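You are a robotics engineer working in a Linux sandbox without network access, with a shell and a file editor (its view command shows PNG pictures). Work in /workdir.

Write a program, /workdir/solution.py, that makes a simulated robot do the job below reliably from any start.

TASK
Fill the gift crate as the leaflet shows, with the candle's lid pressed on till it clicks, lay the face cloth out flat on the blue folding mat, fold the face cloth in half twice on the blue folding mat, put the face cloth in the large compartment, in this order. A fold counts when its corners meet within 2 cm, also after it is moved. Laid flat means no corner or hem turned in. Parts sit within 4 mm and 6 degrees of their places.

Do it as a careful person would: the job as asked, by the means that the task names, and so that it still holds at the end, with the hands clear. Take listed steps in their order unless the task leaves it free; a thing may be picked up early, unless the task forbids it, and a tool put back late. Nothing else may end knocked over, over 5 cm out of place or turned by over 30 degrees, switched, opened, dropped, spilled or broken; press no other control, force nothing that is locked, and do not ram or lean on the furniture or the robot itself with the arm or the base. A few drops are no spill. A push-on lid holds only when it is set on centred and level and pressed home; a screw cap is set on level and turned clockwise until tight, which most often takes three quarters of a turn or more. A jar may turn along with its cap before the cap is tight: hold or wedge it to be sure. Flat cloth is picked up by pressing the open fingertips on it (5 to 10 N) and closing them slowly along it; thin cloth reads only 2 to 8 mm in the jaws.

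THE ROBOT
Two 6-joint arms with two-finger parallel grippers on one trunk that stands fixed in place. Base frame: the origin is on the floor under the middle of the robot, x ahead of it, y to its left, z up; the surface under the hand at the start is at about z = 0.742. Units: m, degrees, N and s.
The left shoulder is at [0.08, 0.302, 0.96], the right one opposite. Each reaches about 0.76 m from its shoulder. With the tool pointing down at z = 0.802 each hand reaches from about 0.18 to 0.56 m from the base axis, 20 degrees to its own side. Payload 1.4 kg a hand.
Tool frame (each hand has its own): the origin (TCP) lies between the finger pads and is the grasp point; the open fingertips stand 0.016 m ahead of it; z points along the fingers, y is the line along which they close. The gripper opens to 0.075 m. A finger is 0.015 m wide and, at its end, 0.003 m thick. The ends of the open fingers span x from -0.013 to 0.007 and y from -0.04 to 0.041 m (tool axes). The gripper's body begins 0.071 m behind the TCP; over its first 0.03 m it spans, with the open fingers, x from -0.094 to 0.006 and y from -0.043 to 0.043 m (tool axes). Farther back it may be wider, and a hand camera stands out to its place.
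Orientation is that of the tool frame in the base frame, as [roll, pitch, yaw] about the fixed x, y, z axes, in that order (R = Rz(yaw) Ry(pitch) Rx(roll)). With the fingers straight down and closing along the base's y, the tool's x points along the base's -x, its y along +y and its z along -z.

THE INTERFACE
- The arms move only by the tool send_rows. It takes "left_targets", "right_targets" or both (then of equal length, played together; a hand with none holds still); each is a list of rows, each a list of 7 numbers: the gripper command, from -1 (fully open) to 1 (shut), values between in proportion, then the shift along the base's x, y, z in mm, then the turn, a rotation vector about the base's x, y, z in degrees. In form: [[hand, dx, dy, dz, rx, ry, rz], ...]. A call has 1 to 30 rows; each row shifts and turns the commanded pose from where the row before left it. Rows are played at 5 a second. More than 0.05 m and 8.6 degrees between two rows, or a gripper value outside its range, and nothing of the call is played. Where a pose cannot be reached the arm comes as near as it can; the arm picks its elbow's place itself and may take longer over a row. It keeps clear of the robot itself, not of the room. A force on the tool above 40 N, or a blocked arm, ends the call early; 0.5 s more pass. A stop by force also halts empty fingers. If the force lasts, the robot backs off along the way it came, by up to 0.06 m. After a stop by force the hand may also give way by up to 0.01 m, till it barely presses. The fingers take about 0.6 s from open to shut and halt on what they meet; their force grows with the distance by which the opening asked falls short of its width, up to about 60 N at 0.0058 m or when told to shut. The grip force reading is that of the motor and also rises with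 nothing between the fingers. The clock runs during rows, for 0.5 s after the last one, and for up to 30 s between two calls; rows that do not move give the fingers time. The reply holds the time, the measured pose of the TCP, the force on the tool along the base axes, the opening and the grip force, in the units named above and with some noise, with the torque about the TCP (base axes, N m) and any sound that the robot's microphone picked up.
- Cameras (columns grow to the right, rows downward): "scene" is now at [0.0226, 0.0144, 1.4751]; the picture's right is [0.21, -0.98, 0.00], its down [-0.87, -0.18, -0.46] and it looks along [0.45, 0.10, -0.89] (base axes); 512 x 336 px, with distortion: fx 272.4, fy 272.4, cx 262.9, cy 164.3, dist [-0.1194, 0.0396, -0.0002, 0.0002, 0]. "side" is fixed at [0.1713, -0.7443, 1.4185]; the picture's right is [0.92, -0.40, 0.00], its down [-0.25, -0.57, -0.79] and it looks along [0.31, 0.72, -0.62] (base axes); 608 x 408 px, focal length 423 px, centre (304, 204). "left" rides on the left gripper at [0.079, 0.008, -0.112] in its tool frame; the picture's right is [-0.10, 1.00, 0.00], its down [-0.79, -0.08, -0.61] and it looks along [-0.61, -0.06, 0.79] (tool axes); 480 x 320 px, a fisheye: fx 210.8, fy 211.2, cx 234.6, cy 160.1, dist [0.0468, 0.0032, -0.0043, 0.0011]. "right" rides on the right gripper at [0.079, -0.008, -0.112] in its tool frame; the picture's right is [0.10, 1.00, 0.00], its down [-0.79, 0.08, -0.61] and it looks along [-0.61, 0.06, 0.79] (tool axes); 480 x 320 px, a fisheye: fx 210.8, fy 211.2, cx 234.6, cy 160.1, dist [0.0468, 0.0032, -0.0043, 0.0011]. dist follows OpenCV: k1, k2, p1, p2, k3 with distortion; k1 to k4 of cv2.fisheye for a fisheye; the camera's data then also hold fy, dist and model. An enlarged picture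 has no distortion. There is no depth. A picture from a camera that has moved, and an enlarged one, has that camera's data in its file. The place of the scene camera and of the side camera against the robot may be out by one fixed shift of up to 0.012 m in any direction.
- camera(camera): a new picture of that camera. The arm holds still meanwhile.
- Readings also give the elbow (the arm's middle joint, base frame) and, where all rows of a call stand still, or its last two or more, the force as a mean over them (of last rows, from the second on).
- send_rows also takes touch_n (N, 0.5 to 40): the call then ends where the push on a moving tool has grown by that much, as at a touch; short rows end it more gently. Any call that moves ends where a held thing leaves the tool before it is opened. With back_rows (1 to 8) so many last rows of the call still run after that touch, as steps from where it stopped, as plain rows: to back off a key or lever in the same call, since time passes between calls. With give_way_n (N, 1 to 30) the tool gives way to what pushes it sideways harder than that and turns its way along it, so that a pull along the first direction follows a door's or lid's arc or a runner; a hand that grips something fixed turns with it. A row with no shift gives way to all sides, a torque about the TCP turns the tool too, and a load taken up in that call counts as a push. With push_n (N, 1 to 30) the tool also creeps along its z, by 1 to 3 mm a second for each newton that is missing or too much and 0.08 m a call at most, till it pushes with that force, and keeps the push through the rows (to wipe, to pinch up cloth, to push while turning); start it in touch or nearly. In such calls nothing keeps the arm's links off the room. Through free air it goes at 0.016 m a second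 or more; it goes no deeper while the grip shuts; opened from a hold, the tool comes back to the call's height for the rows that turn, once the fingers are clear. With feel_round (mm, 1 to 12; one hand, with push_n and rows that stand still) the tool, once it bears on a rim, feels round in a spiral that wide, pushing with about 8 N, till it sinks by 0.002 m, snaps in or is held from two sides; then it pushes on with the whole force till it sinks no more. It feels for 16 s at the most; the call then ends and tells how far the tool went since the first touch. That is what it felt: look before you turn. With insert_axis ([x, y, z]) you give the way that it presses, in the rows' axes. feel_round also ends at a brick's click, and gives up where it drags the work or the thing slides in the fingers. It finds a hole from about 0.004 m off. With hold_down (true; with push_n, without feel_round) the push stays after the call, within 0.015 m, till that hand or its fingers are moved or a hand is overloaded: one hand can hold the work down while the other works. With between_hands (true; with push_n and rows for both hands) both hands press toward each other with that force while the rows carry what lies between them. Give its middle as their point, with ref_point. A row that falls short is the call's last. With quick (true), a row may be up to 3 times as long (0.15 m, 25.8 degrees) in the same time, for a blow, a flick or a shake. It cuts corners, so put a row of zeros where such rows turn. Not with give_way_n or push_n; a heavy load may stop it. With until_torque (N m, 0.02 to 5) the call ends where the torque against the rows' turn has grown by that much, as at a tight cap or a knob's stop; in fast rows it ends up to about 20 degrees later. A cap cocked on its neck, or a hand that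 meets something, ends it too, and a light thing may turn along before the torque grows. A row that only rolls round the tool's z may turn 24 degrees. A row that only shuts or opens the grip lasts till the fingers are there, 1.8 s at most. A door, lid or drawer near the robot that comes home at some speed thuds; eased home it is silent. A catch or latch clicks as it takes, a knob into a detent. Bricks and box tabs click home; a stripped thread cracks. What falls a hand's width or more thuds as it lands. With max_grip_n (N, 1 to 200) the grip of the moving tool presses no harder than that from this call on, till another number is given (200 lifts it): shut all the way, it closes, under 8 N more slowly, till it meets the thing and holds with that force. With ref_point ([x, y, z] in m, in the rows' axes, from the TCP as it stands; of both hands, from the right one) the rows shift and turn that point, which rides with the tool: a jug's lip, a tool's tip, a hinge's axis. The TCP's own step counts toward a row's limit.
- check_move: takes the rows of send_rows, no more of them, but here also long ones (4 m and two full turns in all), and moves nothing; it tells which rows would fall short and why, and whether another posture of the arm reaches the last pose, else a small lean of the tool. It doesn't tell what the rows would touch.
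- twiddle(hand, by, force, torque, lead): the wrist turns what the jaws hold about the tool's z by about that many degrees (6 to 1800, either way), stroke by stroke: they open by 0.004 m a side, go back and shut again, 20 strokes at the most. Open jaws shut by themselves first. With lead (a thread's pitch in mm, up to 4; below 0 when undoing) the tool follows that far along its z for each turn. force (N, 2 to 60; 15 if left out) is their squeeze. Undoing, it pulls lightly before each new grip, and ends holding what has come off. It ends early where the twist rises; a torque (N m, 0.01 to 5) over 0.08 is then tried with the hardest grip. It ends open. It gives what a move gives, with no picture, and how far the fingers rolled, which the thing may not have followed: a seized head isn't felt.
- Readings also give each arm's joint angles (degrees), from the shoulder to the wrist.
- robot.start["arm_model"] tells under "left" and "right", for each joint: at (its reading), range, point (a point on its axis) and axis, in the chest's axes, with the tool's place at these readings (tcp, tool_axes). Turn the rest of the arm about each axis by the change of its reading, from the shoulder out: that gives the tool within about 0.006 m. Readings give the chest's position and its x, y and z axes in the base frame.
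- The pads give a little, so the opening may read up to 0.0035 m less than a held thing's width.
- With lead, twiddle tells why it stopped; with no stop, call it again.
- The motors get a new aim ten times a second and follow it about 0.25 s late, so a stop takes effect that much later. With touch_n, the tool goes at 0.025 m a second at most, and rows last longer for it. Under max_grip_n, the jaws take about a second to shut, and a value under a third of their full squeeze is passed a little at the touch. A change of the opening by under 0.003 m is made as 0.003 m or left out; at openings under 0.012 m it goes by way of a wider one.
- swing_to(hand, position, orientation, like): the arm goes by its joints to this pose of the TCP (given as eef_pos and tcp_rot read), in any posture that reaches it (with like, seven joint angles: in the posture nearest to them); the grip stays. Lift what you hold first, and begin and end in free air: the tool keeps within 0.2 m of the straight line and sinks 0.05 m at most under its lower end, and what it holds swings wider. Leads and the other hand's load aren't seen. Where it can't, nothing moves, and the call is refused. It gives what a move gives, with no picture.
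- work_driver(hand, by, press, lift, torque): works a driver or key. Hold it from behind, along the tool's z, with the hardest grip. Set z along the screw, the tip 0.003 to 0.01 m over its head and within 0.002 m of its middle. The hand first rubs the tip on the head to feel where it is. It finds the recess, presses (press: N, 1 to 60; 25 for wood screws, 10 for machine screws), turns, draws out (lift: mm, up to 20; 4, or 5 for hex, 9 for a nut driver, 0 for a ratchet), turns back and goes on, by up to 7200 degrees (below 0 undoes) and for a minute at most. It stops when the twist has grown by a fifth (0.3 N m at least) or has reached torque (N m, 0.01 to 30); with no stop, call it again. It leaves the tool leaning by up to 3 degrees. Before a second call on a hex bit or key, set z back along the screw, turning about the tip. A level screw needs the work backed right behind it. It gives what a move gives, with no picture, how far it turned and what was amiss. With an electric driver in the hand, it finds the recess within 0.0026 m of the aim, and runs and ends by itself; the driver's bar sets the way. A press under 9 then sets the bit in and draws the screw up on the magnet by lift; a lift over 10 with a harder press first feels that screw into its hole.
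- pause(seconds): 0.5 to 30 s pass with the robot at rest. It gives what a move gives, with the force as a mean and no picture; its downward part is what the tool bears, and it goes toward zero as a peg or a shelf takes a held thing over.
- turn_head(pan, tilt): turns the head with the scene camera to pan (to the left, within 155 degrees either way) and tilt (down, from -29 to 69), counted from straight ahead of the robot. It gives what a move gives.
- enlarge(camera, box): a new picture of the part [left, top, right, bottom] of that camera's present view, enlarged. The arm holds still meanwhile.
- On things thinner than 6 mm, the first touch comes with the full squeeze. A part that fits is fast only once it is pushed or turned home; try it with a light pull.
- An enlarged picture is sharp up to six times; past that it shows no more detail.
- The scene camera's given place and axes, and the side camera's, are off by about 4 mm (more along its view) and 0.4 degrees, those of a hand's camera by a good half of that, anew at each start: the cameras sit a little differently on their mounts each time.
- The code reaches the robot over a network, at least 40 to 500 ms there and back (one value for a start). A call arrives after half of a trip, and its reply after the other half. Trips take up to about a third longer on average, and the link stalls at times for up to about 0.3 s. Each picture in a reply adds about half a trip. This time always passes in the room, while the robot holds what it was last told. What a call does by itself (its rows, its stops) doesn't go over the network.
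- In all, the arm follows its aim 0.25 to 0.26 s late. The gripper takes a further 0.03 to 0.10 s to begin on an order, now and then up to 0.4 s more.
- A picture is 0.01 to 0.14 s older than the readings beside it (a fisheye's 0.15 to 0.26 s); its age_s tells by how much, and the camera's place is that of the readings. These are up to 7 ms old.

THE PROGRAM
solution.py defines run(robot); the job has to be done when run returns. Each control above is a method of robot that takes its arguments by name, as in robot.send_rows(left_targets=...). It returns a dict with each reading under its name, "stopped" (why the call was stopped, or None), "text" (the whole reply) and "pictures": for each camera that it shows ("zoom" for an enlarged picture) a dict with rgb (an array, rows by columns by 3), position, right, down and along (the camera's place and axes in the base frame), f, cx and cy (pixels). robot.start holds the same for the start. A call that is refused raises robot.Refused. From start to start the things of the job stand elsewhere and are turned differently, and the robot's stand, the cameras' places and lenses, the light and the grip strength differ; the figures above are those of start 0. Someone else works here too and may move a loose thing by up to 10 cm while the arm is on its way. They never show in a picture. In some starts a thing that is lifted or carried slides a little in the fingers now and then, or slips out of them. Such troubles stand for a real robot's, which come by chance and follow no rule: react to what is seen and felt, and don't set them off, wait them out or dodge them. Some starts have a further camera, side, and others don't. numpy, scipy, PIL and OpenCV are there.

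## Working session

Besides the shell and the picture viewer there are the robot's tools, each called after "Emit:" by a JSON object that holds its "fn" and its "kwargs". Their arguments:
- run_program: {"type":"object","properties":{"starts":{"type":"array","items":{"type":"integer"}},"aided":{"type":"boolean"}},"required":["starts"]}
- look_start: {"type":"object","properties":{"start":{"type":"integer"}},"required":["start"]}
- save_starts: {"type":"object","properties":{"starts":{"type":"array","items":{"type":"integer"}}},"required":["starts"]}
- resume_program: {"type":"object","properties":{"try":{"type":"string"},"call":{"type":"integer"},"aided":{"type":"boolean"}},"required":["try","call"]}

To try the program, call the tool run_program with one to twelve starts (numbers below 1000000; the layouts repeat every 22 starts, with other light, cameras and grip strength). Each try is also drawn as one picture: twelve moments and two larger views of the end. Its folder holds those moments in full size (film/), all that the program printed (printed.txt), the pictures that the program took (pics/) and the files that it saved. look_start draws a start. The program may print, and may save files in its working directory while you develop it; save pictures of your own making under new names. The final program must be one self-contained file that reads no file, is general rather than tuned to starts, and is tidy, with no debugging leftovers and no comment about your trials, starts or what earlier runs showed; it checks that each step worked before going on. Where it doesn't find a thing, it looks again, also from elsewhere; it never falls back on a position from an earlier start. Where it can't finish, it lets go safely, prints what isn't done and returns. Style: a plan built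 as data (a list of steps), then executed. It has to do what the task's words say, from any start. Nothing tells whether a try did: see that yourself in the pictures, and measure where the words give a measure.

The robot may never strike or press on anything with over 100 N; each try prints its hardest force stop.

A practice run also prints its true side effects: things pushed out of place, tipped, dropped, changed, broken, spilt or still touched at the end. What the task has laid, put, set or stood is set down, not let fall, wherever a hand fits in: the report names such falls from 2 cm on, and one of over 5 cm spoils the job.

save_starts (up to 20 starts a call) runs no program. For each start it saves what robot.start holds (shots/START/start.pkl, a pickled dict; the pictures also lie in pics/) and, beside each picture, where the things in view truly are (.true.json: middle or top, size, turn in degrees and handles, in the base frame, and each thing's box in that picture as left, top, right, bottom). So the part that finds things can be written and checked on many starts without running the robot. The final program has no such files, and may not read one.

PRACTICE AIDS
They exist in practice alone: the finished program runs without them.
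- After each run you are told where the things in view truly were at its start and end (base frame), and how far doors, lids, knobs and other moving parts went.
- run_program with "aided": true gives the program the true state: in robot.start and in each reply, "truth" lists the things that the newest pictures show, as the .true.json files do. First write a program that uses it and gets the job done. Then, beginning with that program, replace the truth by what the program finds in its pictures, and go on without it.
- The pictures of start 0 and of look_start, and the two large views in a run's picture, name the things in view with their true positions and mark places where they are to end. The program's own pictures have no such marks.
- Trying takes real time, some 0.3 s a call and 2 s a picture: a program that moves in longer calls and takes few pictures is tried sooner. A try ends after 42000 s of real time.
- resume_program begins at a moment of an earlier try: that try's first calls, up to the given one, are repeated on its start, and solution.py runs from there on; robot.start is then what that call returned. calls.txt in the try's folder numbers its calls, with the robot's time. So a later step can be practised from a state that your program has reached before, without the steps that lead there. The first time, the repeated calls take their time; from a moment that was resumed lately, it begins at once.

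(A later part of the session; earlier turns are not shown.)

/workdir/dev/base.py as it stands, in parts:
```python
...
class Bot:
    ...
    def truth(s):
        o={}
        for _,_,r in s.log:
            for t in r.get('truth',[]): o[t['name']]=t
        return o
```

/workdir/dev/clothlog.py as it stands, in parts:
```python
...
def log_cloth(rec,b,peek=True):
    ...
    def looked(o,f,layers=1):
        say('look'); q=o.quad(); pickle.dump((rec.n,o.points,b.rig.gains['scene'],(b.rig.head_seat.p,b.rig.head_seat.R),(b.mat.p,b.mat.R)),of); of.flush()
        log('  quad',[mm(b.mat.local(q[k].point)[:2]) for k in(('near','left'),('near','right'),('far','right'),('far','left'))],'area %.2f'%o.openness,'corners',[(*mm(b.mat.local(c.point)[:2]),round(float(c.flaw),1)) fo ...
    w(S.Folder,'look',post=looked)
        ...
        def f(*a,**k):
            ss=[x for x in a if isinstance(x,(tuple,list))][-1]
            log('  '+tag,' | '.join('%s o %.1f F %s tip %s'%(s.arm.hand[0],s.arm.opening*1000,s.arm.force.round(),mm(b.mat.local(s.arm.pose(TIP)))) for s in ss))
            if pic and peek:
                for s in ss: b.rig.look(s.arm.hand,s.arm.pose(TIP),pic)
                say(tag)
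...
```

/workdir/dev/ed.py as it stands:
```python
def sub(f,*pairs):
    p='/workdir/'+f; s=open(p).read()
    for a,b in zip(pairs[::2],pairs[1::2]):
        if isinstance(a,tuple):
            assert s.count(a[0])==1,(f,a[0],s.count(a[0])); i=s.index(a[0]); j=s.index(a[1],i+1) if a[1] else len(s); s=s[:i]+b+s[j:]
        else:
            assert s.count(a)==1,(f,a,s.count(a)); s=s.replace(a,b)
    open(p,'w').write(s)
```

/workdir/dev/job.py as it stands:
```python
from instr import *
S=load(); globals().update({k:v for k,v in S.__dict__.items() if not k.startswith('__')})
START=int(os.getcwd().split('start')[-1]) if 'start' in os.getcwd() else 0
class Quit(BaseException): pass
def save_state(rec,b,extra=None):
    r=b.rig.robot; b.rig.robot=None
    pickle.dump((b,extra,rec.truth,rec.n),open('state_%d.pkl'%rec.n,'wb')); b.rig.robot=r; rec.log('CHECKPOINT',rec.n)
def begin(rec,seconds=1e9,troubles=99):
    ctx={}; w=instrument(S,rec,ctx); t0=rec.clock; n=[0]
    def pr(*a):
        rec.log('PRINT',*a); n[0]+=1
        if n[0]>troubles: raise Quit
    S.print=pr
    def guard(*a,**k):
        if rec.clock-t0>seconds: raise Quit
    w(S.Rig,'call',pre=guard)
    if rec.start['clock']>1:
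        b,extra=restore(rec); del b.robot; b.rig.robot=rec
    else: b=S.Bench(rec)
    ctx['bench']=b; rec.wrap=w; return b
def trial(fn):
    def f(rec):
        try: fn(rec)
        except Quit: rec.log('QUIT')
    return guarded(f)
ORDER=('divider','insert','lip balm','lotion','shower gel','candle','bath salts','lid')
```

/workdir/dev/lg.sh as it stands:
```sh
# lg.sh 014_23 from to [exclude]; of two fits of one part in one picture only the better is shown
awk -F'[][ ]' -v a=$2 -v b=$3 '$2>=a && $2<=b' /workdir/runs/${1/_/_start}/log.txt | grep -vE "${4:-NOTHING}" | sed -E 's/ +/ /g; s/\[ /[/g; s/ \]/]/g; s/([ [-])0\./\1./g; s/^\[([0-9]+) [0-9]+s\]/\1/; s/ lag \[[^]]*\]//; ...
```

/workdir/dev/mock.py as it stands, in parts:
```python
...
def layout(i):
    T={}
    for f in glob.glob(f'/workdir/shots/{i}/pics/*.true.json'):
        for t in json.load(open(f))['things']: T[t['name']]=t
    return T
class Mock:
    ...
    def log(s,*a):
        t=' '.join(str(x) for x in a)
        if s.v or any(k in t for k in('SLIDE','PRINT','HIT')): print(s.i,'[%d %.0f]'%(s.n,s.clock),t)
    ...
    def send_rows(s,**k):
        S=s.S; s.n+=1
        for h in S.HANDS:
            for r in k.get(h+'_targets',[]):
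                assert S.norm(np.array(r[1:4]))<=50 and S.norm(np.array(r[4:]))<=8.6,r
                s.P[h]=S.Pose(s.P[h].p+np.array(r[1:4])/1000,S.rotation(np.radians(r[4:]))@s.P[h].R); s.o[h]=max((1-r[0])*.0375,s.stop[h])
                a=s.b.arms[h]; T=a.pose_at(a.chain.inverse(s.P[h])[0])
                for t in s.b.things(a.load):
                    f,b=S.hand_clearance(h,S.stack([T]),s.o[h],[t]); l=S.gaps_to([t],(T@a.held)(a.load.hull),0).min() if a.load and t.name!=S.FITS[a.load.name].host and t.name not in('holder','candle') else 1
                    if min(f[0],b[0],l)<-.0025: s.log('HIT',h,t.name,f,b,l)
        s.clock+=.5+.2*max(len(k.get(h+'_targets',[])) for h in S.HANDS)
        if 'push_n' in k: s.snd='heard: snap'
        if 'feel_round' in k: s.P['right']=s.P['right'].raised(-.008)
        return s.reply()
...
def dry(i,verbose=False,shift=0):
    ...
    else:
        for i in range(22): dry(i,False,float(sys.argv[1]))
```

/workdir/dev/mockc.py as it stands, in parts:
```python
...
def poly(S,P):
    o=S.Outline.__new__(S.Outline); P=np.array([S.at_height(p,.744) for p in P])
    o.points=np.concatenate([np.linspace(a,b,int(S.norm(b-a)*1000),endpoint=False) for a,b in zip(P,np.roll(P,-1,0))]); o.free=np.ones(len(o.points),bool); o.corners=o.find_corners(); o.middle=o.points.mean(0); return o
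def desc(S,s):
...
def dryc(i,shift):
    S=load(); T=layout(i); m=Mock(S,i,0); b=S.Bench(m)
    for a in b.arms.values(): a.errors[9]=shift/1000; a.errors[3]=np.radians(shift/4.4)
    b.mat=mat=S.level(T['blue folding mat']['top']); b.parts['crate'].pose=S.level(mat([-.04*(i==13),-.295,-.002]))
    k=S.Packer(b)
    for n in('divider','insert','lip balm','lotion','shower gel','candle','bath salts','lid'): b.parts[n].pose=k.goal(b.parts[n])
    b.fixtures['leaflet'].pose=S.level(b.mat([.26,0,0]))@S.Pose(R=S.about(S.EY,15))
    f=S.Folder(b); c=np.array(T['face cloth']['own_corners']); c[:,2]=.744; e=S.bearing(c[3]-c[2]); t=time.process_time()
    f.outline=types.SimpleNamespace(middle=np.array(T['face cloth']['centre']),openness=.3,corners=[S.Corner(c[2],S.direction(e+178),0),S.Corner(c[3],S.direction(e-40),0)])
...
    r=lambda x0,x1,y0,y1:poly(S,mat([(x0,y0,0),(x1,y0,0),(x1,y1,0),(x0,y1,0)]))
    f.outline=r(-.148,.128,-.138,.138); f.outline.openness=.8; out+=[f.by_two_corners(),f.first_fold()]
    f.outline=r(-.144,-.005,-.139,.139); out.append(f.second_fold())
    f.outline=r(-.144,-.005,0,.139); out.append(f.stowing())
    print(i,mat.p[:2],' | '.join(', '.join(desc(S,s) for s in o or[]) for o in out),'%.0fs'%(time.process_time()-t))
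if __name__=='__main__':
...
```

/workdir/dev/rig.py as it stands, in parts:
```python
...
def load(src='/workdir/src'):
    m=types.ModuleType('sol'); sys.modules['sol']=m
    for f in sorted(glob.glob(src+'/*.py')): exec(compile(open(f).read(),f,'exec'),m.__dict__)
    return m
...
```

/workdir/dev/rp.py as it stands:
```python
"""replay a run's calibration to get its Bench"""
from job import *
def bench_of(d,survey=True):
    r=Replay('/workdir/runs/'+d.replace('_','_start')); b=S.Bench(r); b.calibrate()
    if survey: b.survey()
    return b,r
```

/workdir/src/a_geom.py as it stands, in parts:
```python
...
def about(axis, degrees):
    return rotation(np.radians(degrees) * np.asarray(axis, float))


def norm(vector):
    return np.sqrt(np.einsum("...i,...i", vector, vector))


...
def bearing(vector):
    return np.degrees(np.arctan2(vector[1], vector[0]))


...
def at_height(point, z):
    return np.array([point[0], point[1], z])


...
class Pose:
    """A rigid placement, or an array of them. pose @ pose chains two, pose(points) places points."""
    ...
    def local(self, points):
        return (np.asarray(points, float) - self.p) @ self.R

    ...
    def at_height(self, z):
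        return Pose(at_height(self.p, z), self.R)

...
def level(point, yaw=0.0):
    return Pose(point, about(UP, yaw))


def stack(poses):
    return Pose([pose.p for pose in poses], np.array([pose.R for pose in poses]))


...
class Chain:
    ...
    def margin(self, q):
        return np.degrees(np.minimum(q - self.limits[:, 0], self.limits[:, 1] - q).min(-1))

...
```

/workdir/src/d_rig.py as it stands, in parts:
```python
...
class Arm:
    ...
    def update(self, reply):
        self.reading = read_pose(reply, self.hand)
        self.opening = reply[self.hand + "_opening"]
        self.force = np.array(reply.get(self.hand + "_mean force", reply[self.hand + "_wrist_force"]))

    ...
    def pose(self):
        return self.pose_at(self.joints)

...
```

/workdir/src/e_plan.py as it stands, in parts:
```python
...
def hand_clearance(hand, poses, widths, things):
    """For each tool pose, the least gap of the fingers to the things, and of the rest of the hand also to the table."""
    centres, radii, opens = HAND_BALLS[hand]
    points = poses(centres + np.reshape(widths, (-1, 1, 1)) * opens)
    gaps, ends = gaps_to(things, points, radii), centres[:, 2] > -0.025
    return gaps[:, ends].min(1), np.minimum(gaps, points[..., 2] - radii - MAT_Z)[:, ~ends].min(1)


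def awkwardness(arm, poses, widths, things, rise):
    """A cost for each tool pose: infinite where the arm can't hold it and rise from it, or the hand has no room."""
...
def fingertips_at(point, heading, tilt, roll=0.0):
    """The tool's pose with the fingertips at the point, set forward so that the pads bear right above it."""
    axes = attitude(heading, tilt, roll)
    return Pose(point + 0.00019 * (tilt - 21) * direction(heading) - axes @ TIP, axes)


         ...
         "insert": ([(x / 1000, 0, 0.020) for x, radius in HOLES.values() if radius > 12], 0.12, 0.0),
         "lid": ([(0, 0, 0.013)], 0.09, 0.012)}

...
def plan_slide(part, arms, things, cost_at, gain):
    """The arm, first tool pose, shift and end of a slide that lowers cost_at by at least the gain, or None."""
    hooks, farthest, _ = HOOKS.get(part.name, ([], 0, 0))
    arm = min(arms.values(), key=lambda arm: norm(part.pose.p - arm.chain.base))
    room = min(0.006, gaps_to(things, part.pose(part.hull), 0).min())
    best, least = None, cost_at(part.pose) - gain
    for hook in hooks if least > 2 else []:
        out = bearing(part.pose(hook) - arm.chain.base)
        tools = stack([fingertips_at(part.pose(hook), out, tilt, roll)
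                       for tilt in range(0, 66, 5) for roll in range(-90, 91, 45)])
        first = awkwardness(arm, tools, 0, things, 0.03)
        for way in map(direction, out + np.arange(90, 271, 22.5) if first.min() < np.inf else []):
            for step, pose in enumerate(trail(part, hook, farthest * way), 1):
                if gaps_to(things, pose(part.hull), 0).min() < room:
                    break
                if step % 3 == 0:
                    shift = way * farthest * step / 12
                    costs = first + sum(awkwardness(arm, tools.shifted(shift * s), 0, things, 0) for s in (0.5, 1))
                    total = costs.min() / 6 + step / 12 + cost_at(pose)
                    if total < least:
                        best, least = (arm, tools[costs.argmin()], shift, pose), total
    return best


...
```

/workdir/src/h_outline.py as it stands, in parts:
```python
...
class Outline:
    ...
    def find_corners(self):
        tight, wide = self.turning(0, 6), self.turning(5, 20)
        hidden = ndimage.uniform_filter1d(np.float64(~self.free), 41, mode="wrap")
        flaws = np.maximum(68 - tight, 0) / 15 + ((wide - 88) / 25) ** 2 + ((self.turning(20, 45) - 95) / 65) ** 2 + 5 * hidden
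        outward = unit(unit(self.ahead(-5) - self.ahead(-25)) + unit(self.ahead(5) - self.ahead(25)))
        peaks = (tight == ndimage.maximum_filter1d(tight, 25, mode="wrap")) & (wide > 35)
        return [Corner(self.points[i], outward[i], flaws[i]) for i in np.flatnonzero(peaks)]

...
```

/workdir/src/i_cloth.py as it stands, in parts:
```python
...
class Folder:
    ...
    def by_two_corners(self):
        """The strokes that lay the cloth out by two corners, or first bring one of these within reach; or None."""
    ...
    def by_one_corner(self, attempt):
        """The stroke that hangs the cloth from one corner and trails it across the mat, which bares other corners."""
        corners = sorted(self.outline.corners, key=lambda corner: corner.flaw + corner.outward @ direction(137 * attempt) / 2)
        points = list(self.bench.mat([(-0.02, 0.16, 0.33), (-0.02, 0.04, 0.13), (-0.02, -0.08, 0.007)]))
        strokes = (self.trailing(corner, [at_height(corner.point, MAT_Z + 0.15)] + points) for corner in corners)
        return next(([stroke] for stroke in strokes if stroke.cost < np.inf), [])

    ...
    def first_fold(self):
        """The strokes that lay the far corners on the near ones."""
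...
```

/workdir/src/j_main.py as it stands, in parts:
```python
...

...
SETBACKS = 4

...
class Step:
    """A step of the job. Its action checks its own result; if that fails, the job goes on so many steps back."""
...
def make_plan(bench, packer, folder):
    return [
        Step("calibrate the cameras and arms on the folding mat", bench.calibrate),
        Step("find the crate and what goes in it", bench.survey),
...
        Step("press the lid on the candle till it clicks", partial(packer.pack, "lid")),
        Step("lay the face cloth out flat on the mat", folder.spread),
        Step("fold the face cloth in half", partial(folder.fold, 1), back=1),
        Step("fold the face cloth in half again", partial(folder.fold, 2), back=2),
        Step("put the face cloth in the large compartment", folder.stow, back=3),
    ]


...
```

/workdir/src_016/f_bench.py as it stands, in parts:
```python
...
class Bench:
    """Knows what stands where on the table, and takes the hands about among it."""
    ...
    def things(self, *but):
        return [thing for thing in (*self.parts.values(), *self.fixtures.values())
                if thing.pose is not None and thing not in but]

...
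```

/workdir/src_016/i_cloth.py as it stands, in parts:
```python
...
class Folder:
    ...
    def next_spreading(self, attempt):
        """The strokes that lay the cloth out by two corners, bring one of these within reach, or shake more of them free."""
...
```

```bash
cd /workdir/dev; PYTHONPATH=. python - <<'E'
from ed import sub
sub('src/j_main.py',
'''LEAFLET_ORDER = ("divider", "insert", "lip balm", "lotion", "shower gel", "candle", "bath salts")
''','''GIFTS = ("lip balm", "lotion", "shower gel", "candle", "bath salts")
''',
'''        *(Step(f"put the {name} in its place", partial(packer.pack, name)) for name in LEAFLET_ORDER),
''','''        Step("slide the divider into its slots", partial(packer.pack, "divider")),
        Step("lay the cork insert behind the divider", partial(packer.pack, "insert")),
        Step("find the gifts again", bench.survey),
        *(Step(f"stand the {name} in its hole", partial(packer.pack, name)) for name in GIFTS),
''')
sub('dev/mockc.py',
"f.outline=types.SimpleNamespace(corners=[","f.outline=types.SimpleNamespace(middle=np.array(T['face cloth']['centre']),openness=.3,corners=[",
"out=[f.next_spreading(0)]","out=[f.by_two_corners(),f.by_one_corner(3)]",
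"r(-.144,.134,-.139,.139); out+=[f.next_spreading(0),f.first_fold()]","r(-.148,.128,-.138,.138); f.outline.openness=.8; out+=[f.by_two_corners(),f.first_fold()]",
"o.corners=o.find_corners(); return o","o.corners=o.find_corners(); o.middle=o.points.mean(0); return o",
"for s in o) for o in out)","for s in o or[]) for o in out)")
sub('dev/clothlog.py',"(o.area/.28**2)","o.openness")
E
cat > x.py <<'E'
from clothlog import *
VAR=[dict(),dict(inset2=.55),dict(lean=20,lean2=20),dict(inset2=.55,inset4=.35),dict(lean2=20,inset2=.5,bite4=.032),dict(bite2=.04)]
def whole(rec,seconds=900,troubles=9):
    b=begin(rec,seconds,troubles); say=log_cloth(rec,b); B=S.Bench; w=rec.wrap
    for n in('spread','fold','stow'): w(S.Folder,n,pre=lambda f,*a,n=n:(rec.log(n.upper(),*a),save_state(rec,b)))
    w(S.Packer,'pack',pre=lambda k,n:save_state(rec,b))
    def once(r): S.Bench=B; return b
    S.Bench=once; S.run(rec)
@trial
def run(rec):
    v=VAR[START%6]; S.TUNE.update(v); rec.log('VAR',v); whole(rec)
E
(python mockc.py -20 0 2 3 8 13 17 | sed -E 's/ -?[0-9]+\/-?[0-9]+\/-?[0-9]+>-?[0-9]+\/-?[0-9]+\/-?[0-9]+//g' ; python mockc.py 20 0 2 3 5 11 13 | sed -E 's/ -?[0-9]+\/-?[0-9]+\/-?[0-9]+>-?[0-9]+\/-?[0-9]+\/-?[0-9]+//g' ) > /tmp/mc.txt 2>&1 & python mock.py -20 2>&1 | cut -c1-110 | awk '/clock/{printf "%s:%s ",$1,$3; next}{print}'; wait; echo; cat /tmp/mc.txt
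```

```text
0:257 1:289 2 [11 24]  SLIDE insert right [-35.1   2.9  20. ] [ 0.7   0.09 -0.71] [-24.2 -86.7   0. ] to [ 0.742 -0.318  0
2 [14 30] HIT right insert [-0.0055] [0.012] 1
2 [14 30] HIT right insert [-0.0064] [0.0188] 1
2:303 3:274 4:284 5:265 6 [11 24]  SLIDE insert right [20.1  0.2 20. ] [ 0.76  0.1  -0.64] [ -31.5 -115.8    0. ] to [ 0.733 -0.32   0
6 [14 30] HIT right insert [-0.0056] [0.0075] 1
6 [14 30] HIT right insert [-0.0055] [0.0076] 1
6:300 7 [11 23]  SLIDE insert right [-36.    2.5  20. ] [ 0.63 -0.11 -0.77] [-10.  -59.2   0. ] to [ 0.714 -0.495  0
7 [14 30] HIT right insert [-0.0051] [0.0144] 1
7 [14 30] HIT right insert [-0.0081] [0.0176] 1
7 [14 30] HIT right insert [-0.0044] [0.0232] 1
7:302 8:274 9 [11 24]  SLIDE insert right [66.2  2.  20. ] [ 0.63 -0.11 -0.77] [-73.7 -51.7   0. ] to [ 0.672 -0.429  0.74
9 [14 29] HIT right insert [-0.0048] [0.026] 1
9:295 10 [11 22]  SLIDE insert right [67.7  3.3 20. ] [ 0.64 -0.1  -0.77] [-48.3 -35.6   0. ] to [ 0.712 -0.38   0.7
10 [14 28] HIT right insert [-0.0051] [0.0189] 1
10 [14 28] HIT right crate [0.0133] [-0.0041] 1
10 [14 28] HIT right crate [0.0156] [-0.0032] 1
10 [15 34]  SLIDE insert right [68.5  1.5 20. ] [ 0.49 -0.11 -0.87] [-68.8 -98.3   0. ] to [ 0.643 -0.478  0.7
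10 [18 41] HIT right insert [-0.0036] [0.0198] 1
10:307 11:259 12:281 13 [1 2]  SLIDE crate right [-108.     0.4   30. ] [ 0.17 -0.04 -0.98] [-39.4  -7.    0. ] to [ 0.491 -0.383  
13 [4 7] HIT right crate [-0.0051] [0.0191] 1
13 [4 7] HIT right crate [-0.005] [0.021] 1
13 [15 33]  SLIDE insert right [65.2  2.2 20. ] [ 0.68 -0.19 -0.71] [-104.3  -59.4    0. ] to [ 0.68  -0.518  
13 [18 40] HIT right insert [-0.0047] [0.017] 1
13 [18 40] HIT right insert [-0.0046] [0.0272] 1
13 [18 40] HIT right crate [0.026] [-0.0034] 1
13 [121 264] PRINT lid: there is no way to take the lid as it lies
13 [121 264] PRINT lid: there is no way to take the lid as it lies
13 [121 264] PRINT lid: there is no way to take the lid as it lies
13 [121 264] PRINT lid: there is no way to take the lid as it lies
13 [121 264] PRINT lid: there is no way to take the lid as it lies
13 [121 264] PRINT lid: there is no way to take the lid as it lies
13 [121 264] PRINT lid: there is no way to take the lid as it lies
13 [121 264] PRINT lid: there is no way to take the lid as it lies
13 [121 264] PRINT lid: there is no way to take the lid as it lies
13 [121 264] PRINT lid: there is no way to take the lid as it lies
13 [121 264] PRINT lid: there is no way to take the lid as it lies
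13 [121 264] PRINT lid: there is no way to take the lid as it lies
FAILED there is no way to take the lid as it lies
13:264 14:273 15:274 16 [11 23]  SLIDE insert right [-77.   -6.9  20. ] [ 0.81 -0.31 -0.5 ] [-109.6  -48.8    0. ] to [ 0.637 -0.53
16 [13 28] HIT right insert [-0.0026] [0.0026] 1
16 [13 28] HIT right insert [-0.0029] [0.0024] 1
16 [14 30] HIT right insert [-0.0029] [0.0024] 1
16 [14 30] HIT right insert [-0.0029] [0.0024] 1
16 [14 30] HIT right insert [-0.007] [0.0124] 1
16 [14 30] HIT right insert [-0.0083] [0.0218] 1
16:318 17:275 18:275 19 [114 242] PRINT lid: there is no way to take the lid as it lies
19 [114 242] PRINT lid: there is no way to take the lid as it lies
19 [114 242] PRINT lid: there is no way to take the lid as it lies
19 [114 242] PRINT lid: there is no way to take the lid as it lies
19 [114 242] PRINT lid: there is no way to take the lid as it lies
19 [114 242] PRINT lid: there is no way to take the lid as it lies
19 [114 242] PRINT lid: there is no way to take the lid as it lies
19 [114 242] PRINT lid: there is no way to take the lid as it lies
19 [114 242] PRINT lid: there is no way to take the lid as it lies
19 [114 242] PRINT lid: there is no way to take the lid as it lies
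19 [114 242] PRINT lid: there is no way to take the lid as it lies
19 [114 242] PRINT lid: there is no way to take the lid as it lies
FAILED there is no way to take the lid as it lies
19:242 20:277 21 [11 22]  SLIDE insert right [28.4  6.9 20. ] [ 0.85 -0.15 -0.5 ] [-98.2 -69.    0. ] to [ 0.661 -0.465  0.7
21 [13 27] HIT right insert [-0.0026] [0.0026] 1
21 [13 27] HIT right insert [-0.0028] [0.0024] 1
21 [14 29] HIT right insert [-0.0028] [0.0024] 1
21 [14 29] HIT right insert [-0.0028] [0.0024] 1
21 [14 29] HIT right insert [-0.0054] [0.0124] 1
21 [14 29] HIT right insert [-0.0078] [0.0218] 1
21:293 
0 [0.38  0.065] l 1.6 | l 1.4 | l 1.2, r 1.4 | l 2.4, r 2.0 | l 0.6 | r 0.3 9s
2 [0.48  0.065] l 0.2 | l 0.3 | l 1.1, r 1.9 | l 1.3, r 3.4 | l 0.5 | r 0.2 4s
3 [0.43  0.115] l 0.5, r 2.1 | l 0.2 | l 1.1, r 1.4 | l 1.9, r 1.4 | l 0.4 | r 0.2 5s
8 [0.43  0.065] l 0.4, r 1.8 | l 0.3 | l 0.9, r 1.4 | l 1.5, r 1.4 | l 0.5 | r 0.2 5s
13 [ 0.53  -0.085] l 0.6, r 0.6 | l 1.1 | l 1.0, r 2.5 | l 1.4, r 4.3 | r 0.8 | r 0.1 3s
17 [0.43  0.115] l 0.4 | l 0.4 | l 1.1, r 1.4 | l 1.9, r 1.4 | l 0.4 | r 0.2 5s
0 [0.38  0.065] l 1.6 | l 1.3 | l 1.0, r 1.1 | l 2.4, r 1.9 | l 0.6 | r 0.3 7s
2 [0.48  0.065] l 0.2 | l 0.2 | l 0.9, r 1.4 | l 1.4, r 1.3 | l 0.5 | r 0.2 5s
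3 [0.43  0.115] l 0.4, r 0.9 | l 0.2 | l 1.0, r 1.1 | l 1.9, r 1.1 | l 0.4 | r 0.2 3s
5 [ 0.38  -0.085] l 0.2, r 0.7 | l 1.2 | l 0.6, r 1.5 | l 1.7, r 2.5 | r 1.2 | r 0.3 4s
11 [0.38  0.115] l 0.4, r 0.7 | l 0.4 | l 2.2, r 1.4 | l 2.6, r 1.8 | l 0.6 | r 0.3 6s
13 [ 0.53  -0.085] l 0.3, r 0.4 | l 0.8 | l 0.8, r 1.7 | l 1.0, r 1.8 | r 0.8 | r 0.1 3s
```

```bash
cd /workdir/dev; python - <<'E'
from rp import *
for d in('016_22','016_35','016_24','016_38','016_41','016_57'):
    b,r=bench_of(d,False); t=np.array(r.truth['blue folding mat']['top'])
    print(d,[( (a.chain.base[:2]*1000).round(), ((b.mat.local(a.chain.base+a.errors[9:12])+t)*1000).round(), np.degrees(a.errors[3]).round(1)) for a in b.arms.values()])
E
```

```text
016_22 [(array([ 60., 300.]), array([ 46., 302., 919.]), np.float64(-3.6)), (array([  60., -300.]), array([  81., -300.,  912.]), np.float64(5.1))]
016_35 [(array([ 60., 300.]), array([ 44., 306., 918.]), np.float64(-3.2)), (array([  60., -300.]), array([  43., -301.,  917.]), np.float64(-2.9))]
016_24 [(array([ 60., 300.]), array([ 72., 299., 917.]), np.float64(2.8)), (array([  60., -300.]), array([  49., -303.,  920.]), np.float64(-2.2))]
016_38 [(array([ 60., 300.]), array([ 60., 300., 919.]), np.float64(-0.4)), (array([  60., -300.]), array([  55., -302.,  920.]), np.float64(-1.7))]
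016_41 [(array([ 60., 300.]), array([ 58., 301., 919.]), np.float64(-0.9)), (array([  60., -300.]), array([  64., -297.,  919.]), np.float64(1.3))]
016_57 [(array([ 60., 300.]), array([ 44., 303., 919.]), np.float64(-3.1)), (array([  60., -300.]), array([  43., -300.,  914.]), np.float64(-2.5))]
```

```bash
cd /workdir/dev; PYTHONPATH=. python - <<'E'
from ed import sub
sub('src/e_plan.py','"lid": ([(0, 0, 0.013)], 0.09, 0.012)}','"lid": ([(-0.005, 0, 0.013)], 0.09, 0.012)}',
'''                       for tilt in range(0, 66, 5) for roll in range(-90, 91, 45)])
        first = awkwardness(arm, tools, 0, things, 0.03)
        for way in map(direction, out + np.arange(90, 271, 22.5) if first.min() < np.inf else []):''',
'''                       for tilt in np.arange(0, 76, 2.5) for roll in (-110, -90, -45, 0, 45, 90, 110)])
        first = awkwardness(arm, tools, 0, things, 0.03)
        tools, first = tools[first < np.inf], first[first < np.inf]
        for way in map(direction, out + np.arange(90, 271, 22.5) if len(first) else []):''')
sub('dev/mock.py',"if min(f[0],b[0],l)<-.0025:","if min(f[0]+.007*(s.o[h]<.001),b[0],l)<-.0025:",
"        for i in range(22): dry(i,False,float(sys.argv[1]))","        for i in eval(os.environ.get('L','range(22)')): dry(i,False,float(sys.argv[1]))")
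E
(L="(13,19,10)" python mock.py -20 | uniq | cut -c1-120 > /tmp/a.txt &  L="(13,19,10,16)" python mock.py -10 | uniq | cut -c1-120; wait; cat /tmp/a.txt) 2>&1
```

```text
13 [1 2]  SLIDE crate right [-108.5    0.6   30. ] [ 0.13 -0.03 -0.99] [-39.4  -7.    0. ] to [ 0.491 -0.383  0.74 ] 2
13 [15 32]  SLIDE insert right [19.4  3.1 20. ] [ 0.82 -0.2  -0.54] [-102.5  -62.3    0. ] to [ 0.683 -0.526  0.74 ] -16
13 clock 308 cpu 11.7
19 [114 242]  SLIDE lid left [-9.8 -6.2 13. ] [ 0.88 -0.09 -0.46] [-89.6   8.9   0. ] to [0.701 0.239 0.74 ] 22
19 clock 303 cpu 11.4
10 [11 22]  SLIDE insert right [-42.4   5.8  20. ] [ 0.84 -0.01 -0.54] [-55.8 -22.2   0. ] to [ 0.704 -0.366  0.74 ] -11
10 clock 294 cpu 10.7
16 [11 23]  SLIDE insert right [-40.7  -6.1  20. ] [ 0.78 -0.26 -0.57] [-78.4 -90.8   0. ] to [ 0.648 -0.571  0.74 ] 81
16 clock 315 cpu 12.3
13 [1 2]  SLIDE crate right [-108.5    0.6   30. ] [ 0.13 -0.03 -0.99] [-39.4  -7.    0. ] to [ 0.491 -0.383  0.74 ] 2
13 [15 33]  SLIDE insert right [65.2  2.2 20. ] [ 0.68 -0.19 -0.71] [-104.3  -59.4    0. ] to [ 0.68  -0.518  0.74 ] -16
13 [18 40] HIT right crate [0.026] [-0.0034] 1
13 [121 264] PRINT lid: there is no way to take the lid as it lies
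FAILED there is no way to take the lid as it lies
13 clock 264 cpu 14.0
19 [114 242] PRINT lid: there is no way to take the lid as it lies
FAILED there is no way to take the lid as it lies
19 clock 242 cpu 12.3
10 [11 22]  SLIDE insert right [67.7  3.3 20. ] [ 0.64 -0.1  -0.77] [-48.3 -35.6   0. ] to [ 0.712 -0.38   0.74 ] -128
10 [14 28] HIT right crate [0.0133] [-0.0041] 1
10 [14 28] HIT right crate [0.0156] [-0.0032] 1
10 [15 34]  SLIDE insert right [68.5  1.5 20. ] [ 0.49 -0.11 -0.87] [-68.8 -98.3   0. ] to [ 0.643 -0.478  0.74 ] -127
10 clock 307 cpu 11.8
```

```bash
cd /workdir/dev; python - <<'E'
from mock import *
for i in(13,19):
    S=load(); T=layout(i); m=Mock(S,i,0); b=S.Bench(m); shift=-20
    for a in b.arms.values(): a.errors[9]=shift/1000; a.errors[3]=np.radians(shift/4.4)
    b.mat=S.level(T['blue folding mat']['top']); lid=b.parts['lid']; lid.pose=S.level(S.at_height(T['candle lid']['centre'],.74))
    b.fixtures['leaflet'].pose=S.level(b.mat([.29,0,0]))@S.Pose(R=S.about(S.EY,15))
    print(i,lid.pose.p,b.mat.p,T['leaflet']['centre'])
    for h,a in b.arms.items():
        out=S.bearing(lid.pose.p-a.chain.base)
        for tilt in(50,55,60,65,70):
            tools=S.stack([S.fingertips_at(lid.pose((-.005,0,.013)),out,tilt,roll) for roll in(0,45,90)])
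            if a.margin(tools)[0]>-200: print(h,tilt,'r %.3f'%S.norm((lid.pose.p-a.chain.base)[:2]),a.margin(tools).round(1),S.hand_clearance(h,tools,0,b.things(lid))[1])
E
```

```text
Traceback (most recent call last):
  File "<stdin>", line 7, in <module>
KeyError: 'leaflet'
```

```bash
cd /workdir/dev; cat > /tmp/t.py <<'E'
from mock import *
for i in(13,19):
    S=load(); T=layout(i); m=Mock(S,i,0); b=S.Bench(m); shift=-20
    for a in b.arms.values(): a.errors[9]=shift/1000; a.errors[3]=np.radians(shift/4.4)
    b.mat=S.level(T['blue folding mat']['top']); lid=b.parts['lid']; lid.pose=S.level(S.at_height(T['candle lid']['centre'],.74))
    b.fixtures['leaflet'].pose=S.level(b.mat([.29,0,0]))@S.Pose(R=S.about(S.EY,15))
    print(i,lid.pose.p,b.mat.p)
    for h,a in b.arms.items():
        out=S.bearing(lid.pose.p-a.chain.base)
        for tilt in(50,55,60,65,70):
            tools=S.stack([S.fingertips_at(lid.pose((-.005,0,.013)),out,tilt,roll) for roll in(0,45,90)])
            if a.margin(tools)[0]>-200: print(h,tilt,'r %.3f'%S.norm((lid.pose.p-a.chain.base)[:2]),a.margin(tools).round(1),S.hand_clearance(h,tools,0,b.things(lid))[1])
E
PYTHONPATH=. python /tmp/t.py; grep -h "SLIDE lid" ../runs/016_start41/log.txt
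```

```text
[113 168s]  SLIDE lid left [ 6.4 -0.6 13. ] [ 0.82 -0.08 -0.57] [-67.2   6.3   0. ] to [0.709 0.239 0.74 ] 0
[123 185s]  SLIDE lid left [ 6.4 -0.6 13. ] [ 0.82 -0.08 -0.57] [-67.2   6.3   0. ] to [0.703 0.239 0.741] 0
[133 202s]  SLIDE lid left [ 5.5 -0.5 13. ] [ 0.76 -0.07 -0.64] [-59.7  31.6   0. ] to [0.702 0.265 0.741] 0
[143 218s]  SLIDE lid left [ 6.4 -0.6 13. ] [ 0.82 -0.08 -0.57] [-59.7  31.5   0. ] to [0.7   0.267 0.741] 0
[154 236s]  SLIDE lid left [ 6.4 -0.6 13. ] [ 0.82 -0.07 -0.57] [-59.8  31.3   0. ] to [0.697 0.269 0.742] 0
[164 252s]  SLIDE lid left [ 6.4 -0.5 13. ] [ 0.82 -0.07 -0.57] [-40.   20.7   0. ] to [0.71  0.262 0.741] 0
[174 268s]  SLIDE lid left [ 6.4 -0.5 13. ] [ 0.82 -0.07 -0.57] [-40.   20.5   0. ] to [0.706 0.265 0.741] 0Traceback (most recent call last):
  File "/tmp/t.py", line 1, in <module>
    from mock import *
  File "/workdir/dev/mock.py", line 3, in <module>
    from instr import *
  File "/workdir/dev/instr.py", line 2, in <module>
    from rig import *
  File "/workdir/dev/rig.py", line 4, in <module>
    import glob,sys,types,pickle,time,traceback,numpy as np,cv2
ModuleNotFoundError: No module named 'cv2'
```

```bash
cd /workdir/dev; python - < /tmp/t.py; bash lg.sh 016_41 113 198 'spot|travel|grip \{|FIND' | grep -E " l z|SLIDE|PICK" | head -30; python show.py 3 0.7 016_41:115,125,135
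```

```text
13 [ 0.719 -0.077  0.74 ] [ 0.53  -0.085  0.742]
left 65 r 0.759 [-185.7 -167.4 -127.8] [-0.0219 -0.01    0.0059]
left 70 r 0.759 [-143.4 -133.1 -112.8] [-0.0358 -0.0234 -0.003 ]
right 50 r 0.696 [-83.3 -49.9   6.8] [0.02   0.0258 0.024 ]
right 55 r 0.696 [-14.    3.   13.3] [0.0061 0.0222 0.0195]
right 60 r 0.696 [ 8.7 11.5 17.3] [-0.0079  0.0133  0.0148]
right 65 r 0.696 [15.  16.4 19.7] [-0.0219  0.0003  0.0059]
right 70 r 0.696 [19.  19.5 20.8] [-0.0358 -0.0128 -0.003 ]
19 [0.783 0.232 0.74 ] [ 0.48  -0.035  0.742]
left 55 r 0.726 [-157.  -126.9  -55.4] [0.0061 0.0168 0.0195]
left 60 r 0.726 [-94.4 -71.7 -18. ] [-0.0079  0.0034  0.0148]
left 65 r 0.726 [-43.3 -28.1   1.8] [-0.0219 -0.01    0.0059]
left 70 r 0.726 [-4.1  0.9  4.5] [-0.0358 -0.0234 -0.003 ]
113 SLIDE lid left [6.4 -.6 13] [.82 -.08 -.57] [-67.2 6.3 ] to [.709 .239 .74] 0
116 l z .7635 off [.8 1 .8] [.3  -.1] F [-5 1 1] o .0
117 l z .7985 off [ -.7 .8] [-.1 -.2 -.2] F [4 1 -2] o .0
123 SLIDE lid left [6.4 -.6 13] [.82 -.08 -.57] [-67.2 6.3 ] to [.703 .239 .741] 0
126 l z .7630 off [1.3 -.1 3] [-.2  .1] F [-6  2] o .0
127 l z .7980 off [.4 -1 .5] [ -.1 -.2] F [4 - -1] o .0
133 SLIDE lid left [5.5 -.5 13] [.76 -.07 -.64] [-59.7 31.6 ] to [.702 .265 .741] 0
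136 l z .7646 off [.8  2] [- -.2 -] F [-6 -1 2] o .0
137 l z .7996 off [-.3 -.5 -.9] [  .1] F [3 1 -1] o .0
143 SLIDE lid left [6.4 -.6 13] [.82 -.08 -.57] [-59.7 31.5 ] to [.7 .267 .741] 0
147 l z .7644 off [1.5 1.2 2.4] [-.1 -.4 -.2] F [-6 1 1] o .0
148 l z .7994 off [- 1 -2.6] [.2  ] F [-1 - -1] o .0
154 SLIDE lid left [6.4 -.6 13] [.82 -.07 -.57] [-59.8 31.3 ] to [.697 .269 .742] 0
157 l z .7641 off [.8 .7 1.9] [.2 -.3 -.1] F [-7 1 1] o .0
158 l z .7991 off [.2 -.6 -1] [-.2 -.1 .2] F [1  -2] o .0
164 SLIDE lid left [6.4 -.5 13] [.82 -.07 -.57] [-40 20.7 ] to [.71 .262 .741] 0
167 l z .7645 off [ .4 2.2] [.1 -.2 -] F [-6 1 1] o .0
168 l z .7995 off [-.6 .3 2.6] [-.1 -.3 .1] F [4  -1] o .0
174 SLIDE lid left [6.4 -.5 13] [.82 -.07 -.57] [-40 20.5 ] to [.706 .265 .741] 0
177 l z .7633 off [1.4 -.1 5.5] [-.1 -.5 .2] F [- -1 2] o .0
178 l z .7983 off [-.6 -.4 -2.2] [-.2 -.1 .2] F [-  -2] o .0
184 PICK lid left hd -10 tilt 50 -> hd -40 tilt 50 tip [5.5  4] w .039200000000000006 final False
188 l z .7567 off [1.1 .1 3.2] [-.1 -.3 .2] F [-4  1] o .0559
192 l z .7591 off [.3 -1.3 1.9] [-.2 -.1 -.1] F [-2 2 3] o .0377
194 l z .7779 off [2 -2.9 3.4] [-.7 -.8 -.1] F [1  -1] o .0536
194 PICK lid right hd 50 tilt 20 -> hd -10 tilt 19 tip [-.2  4] w .039200000000000006 final True
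3
```

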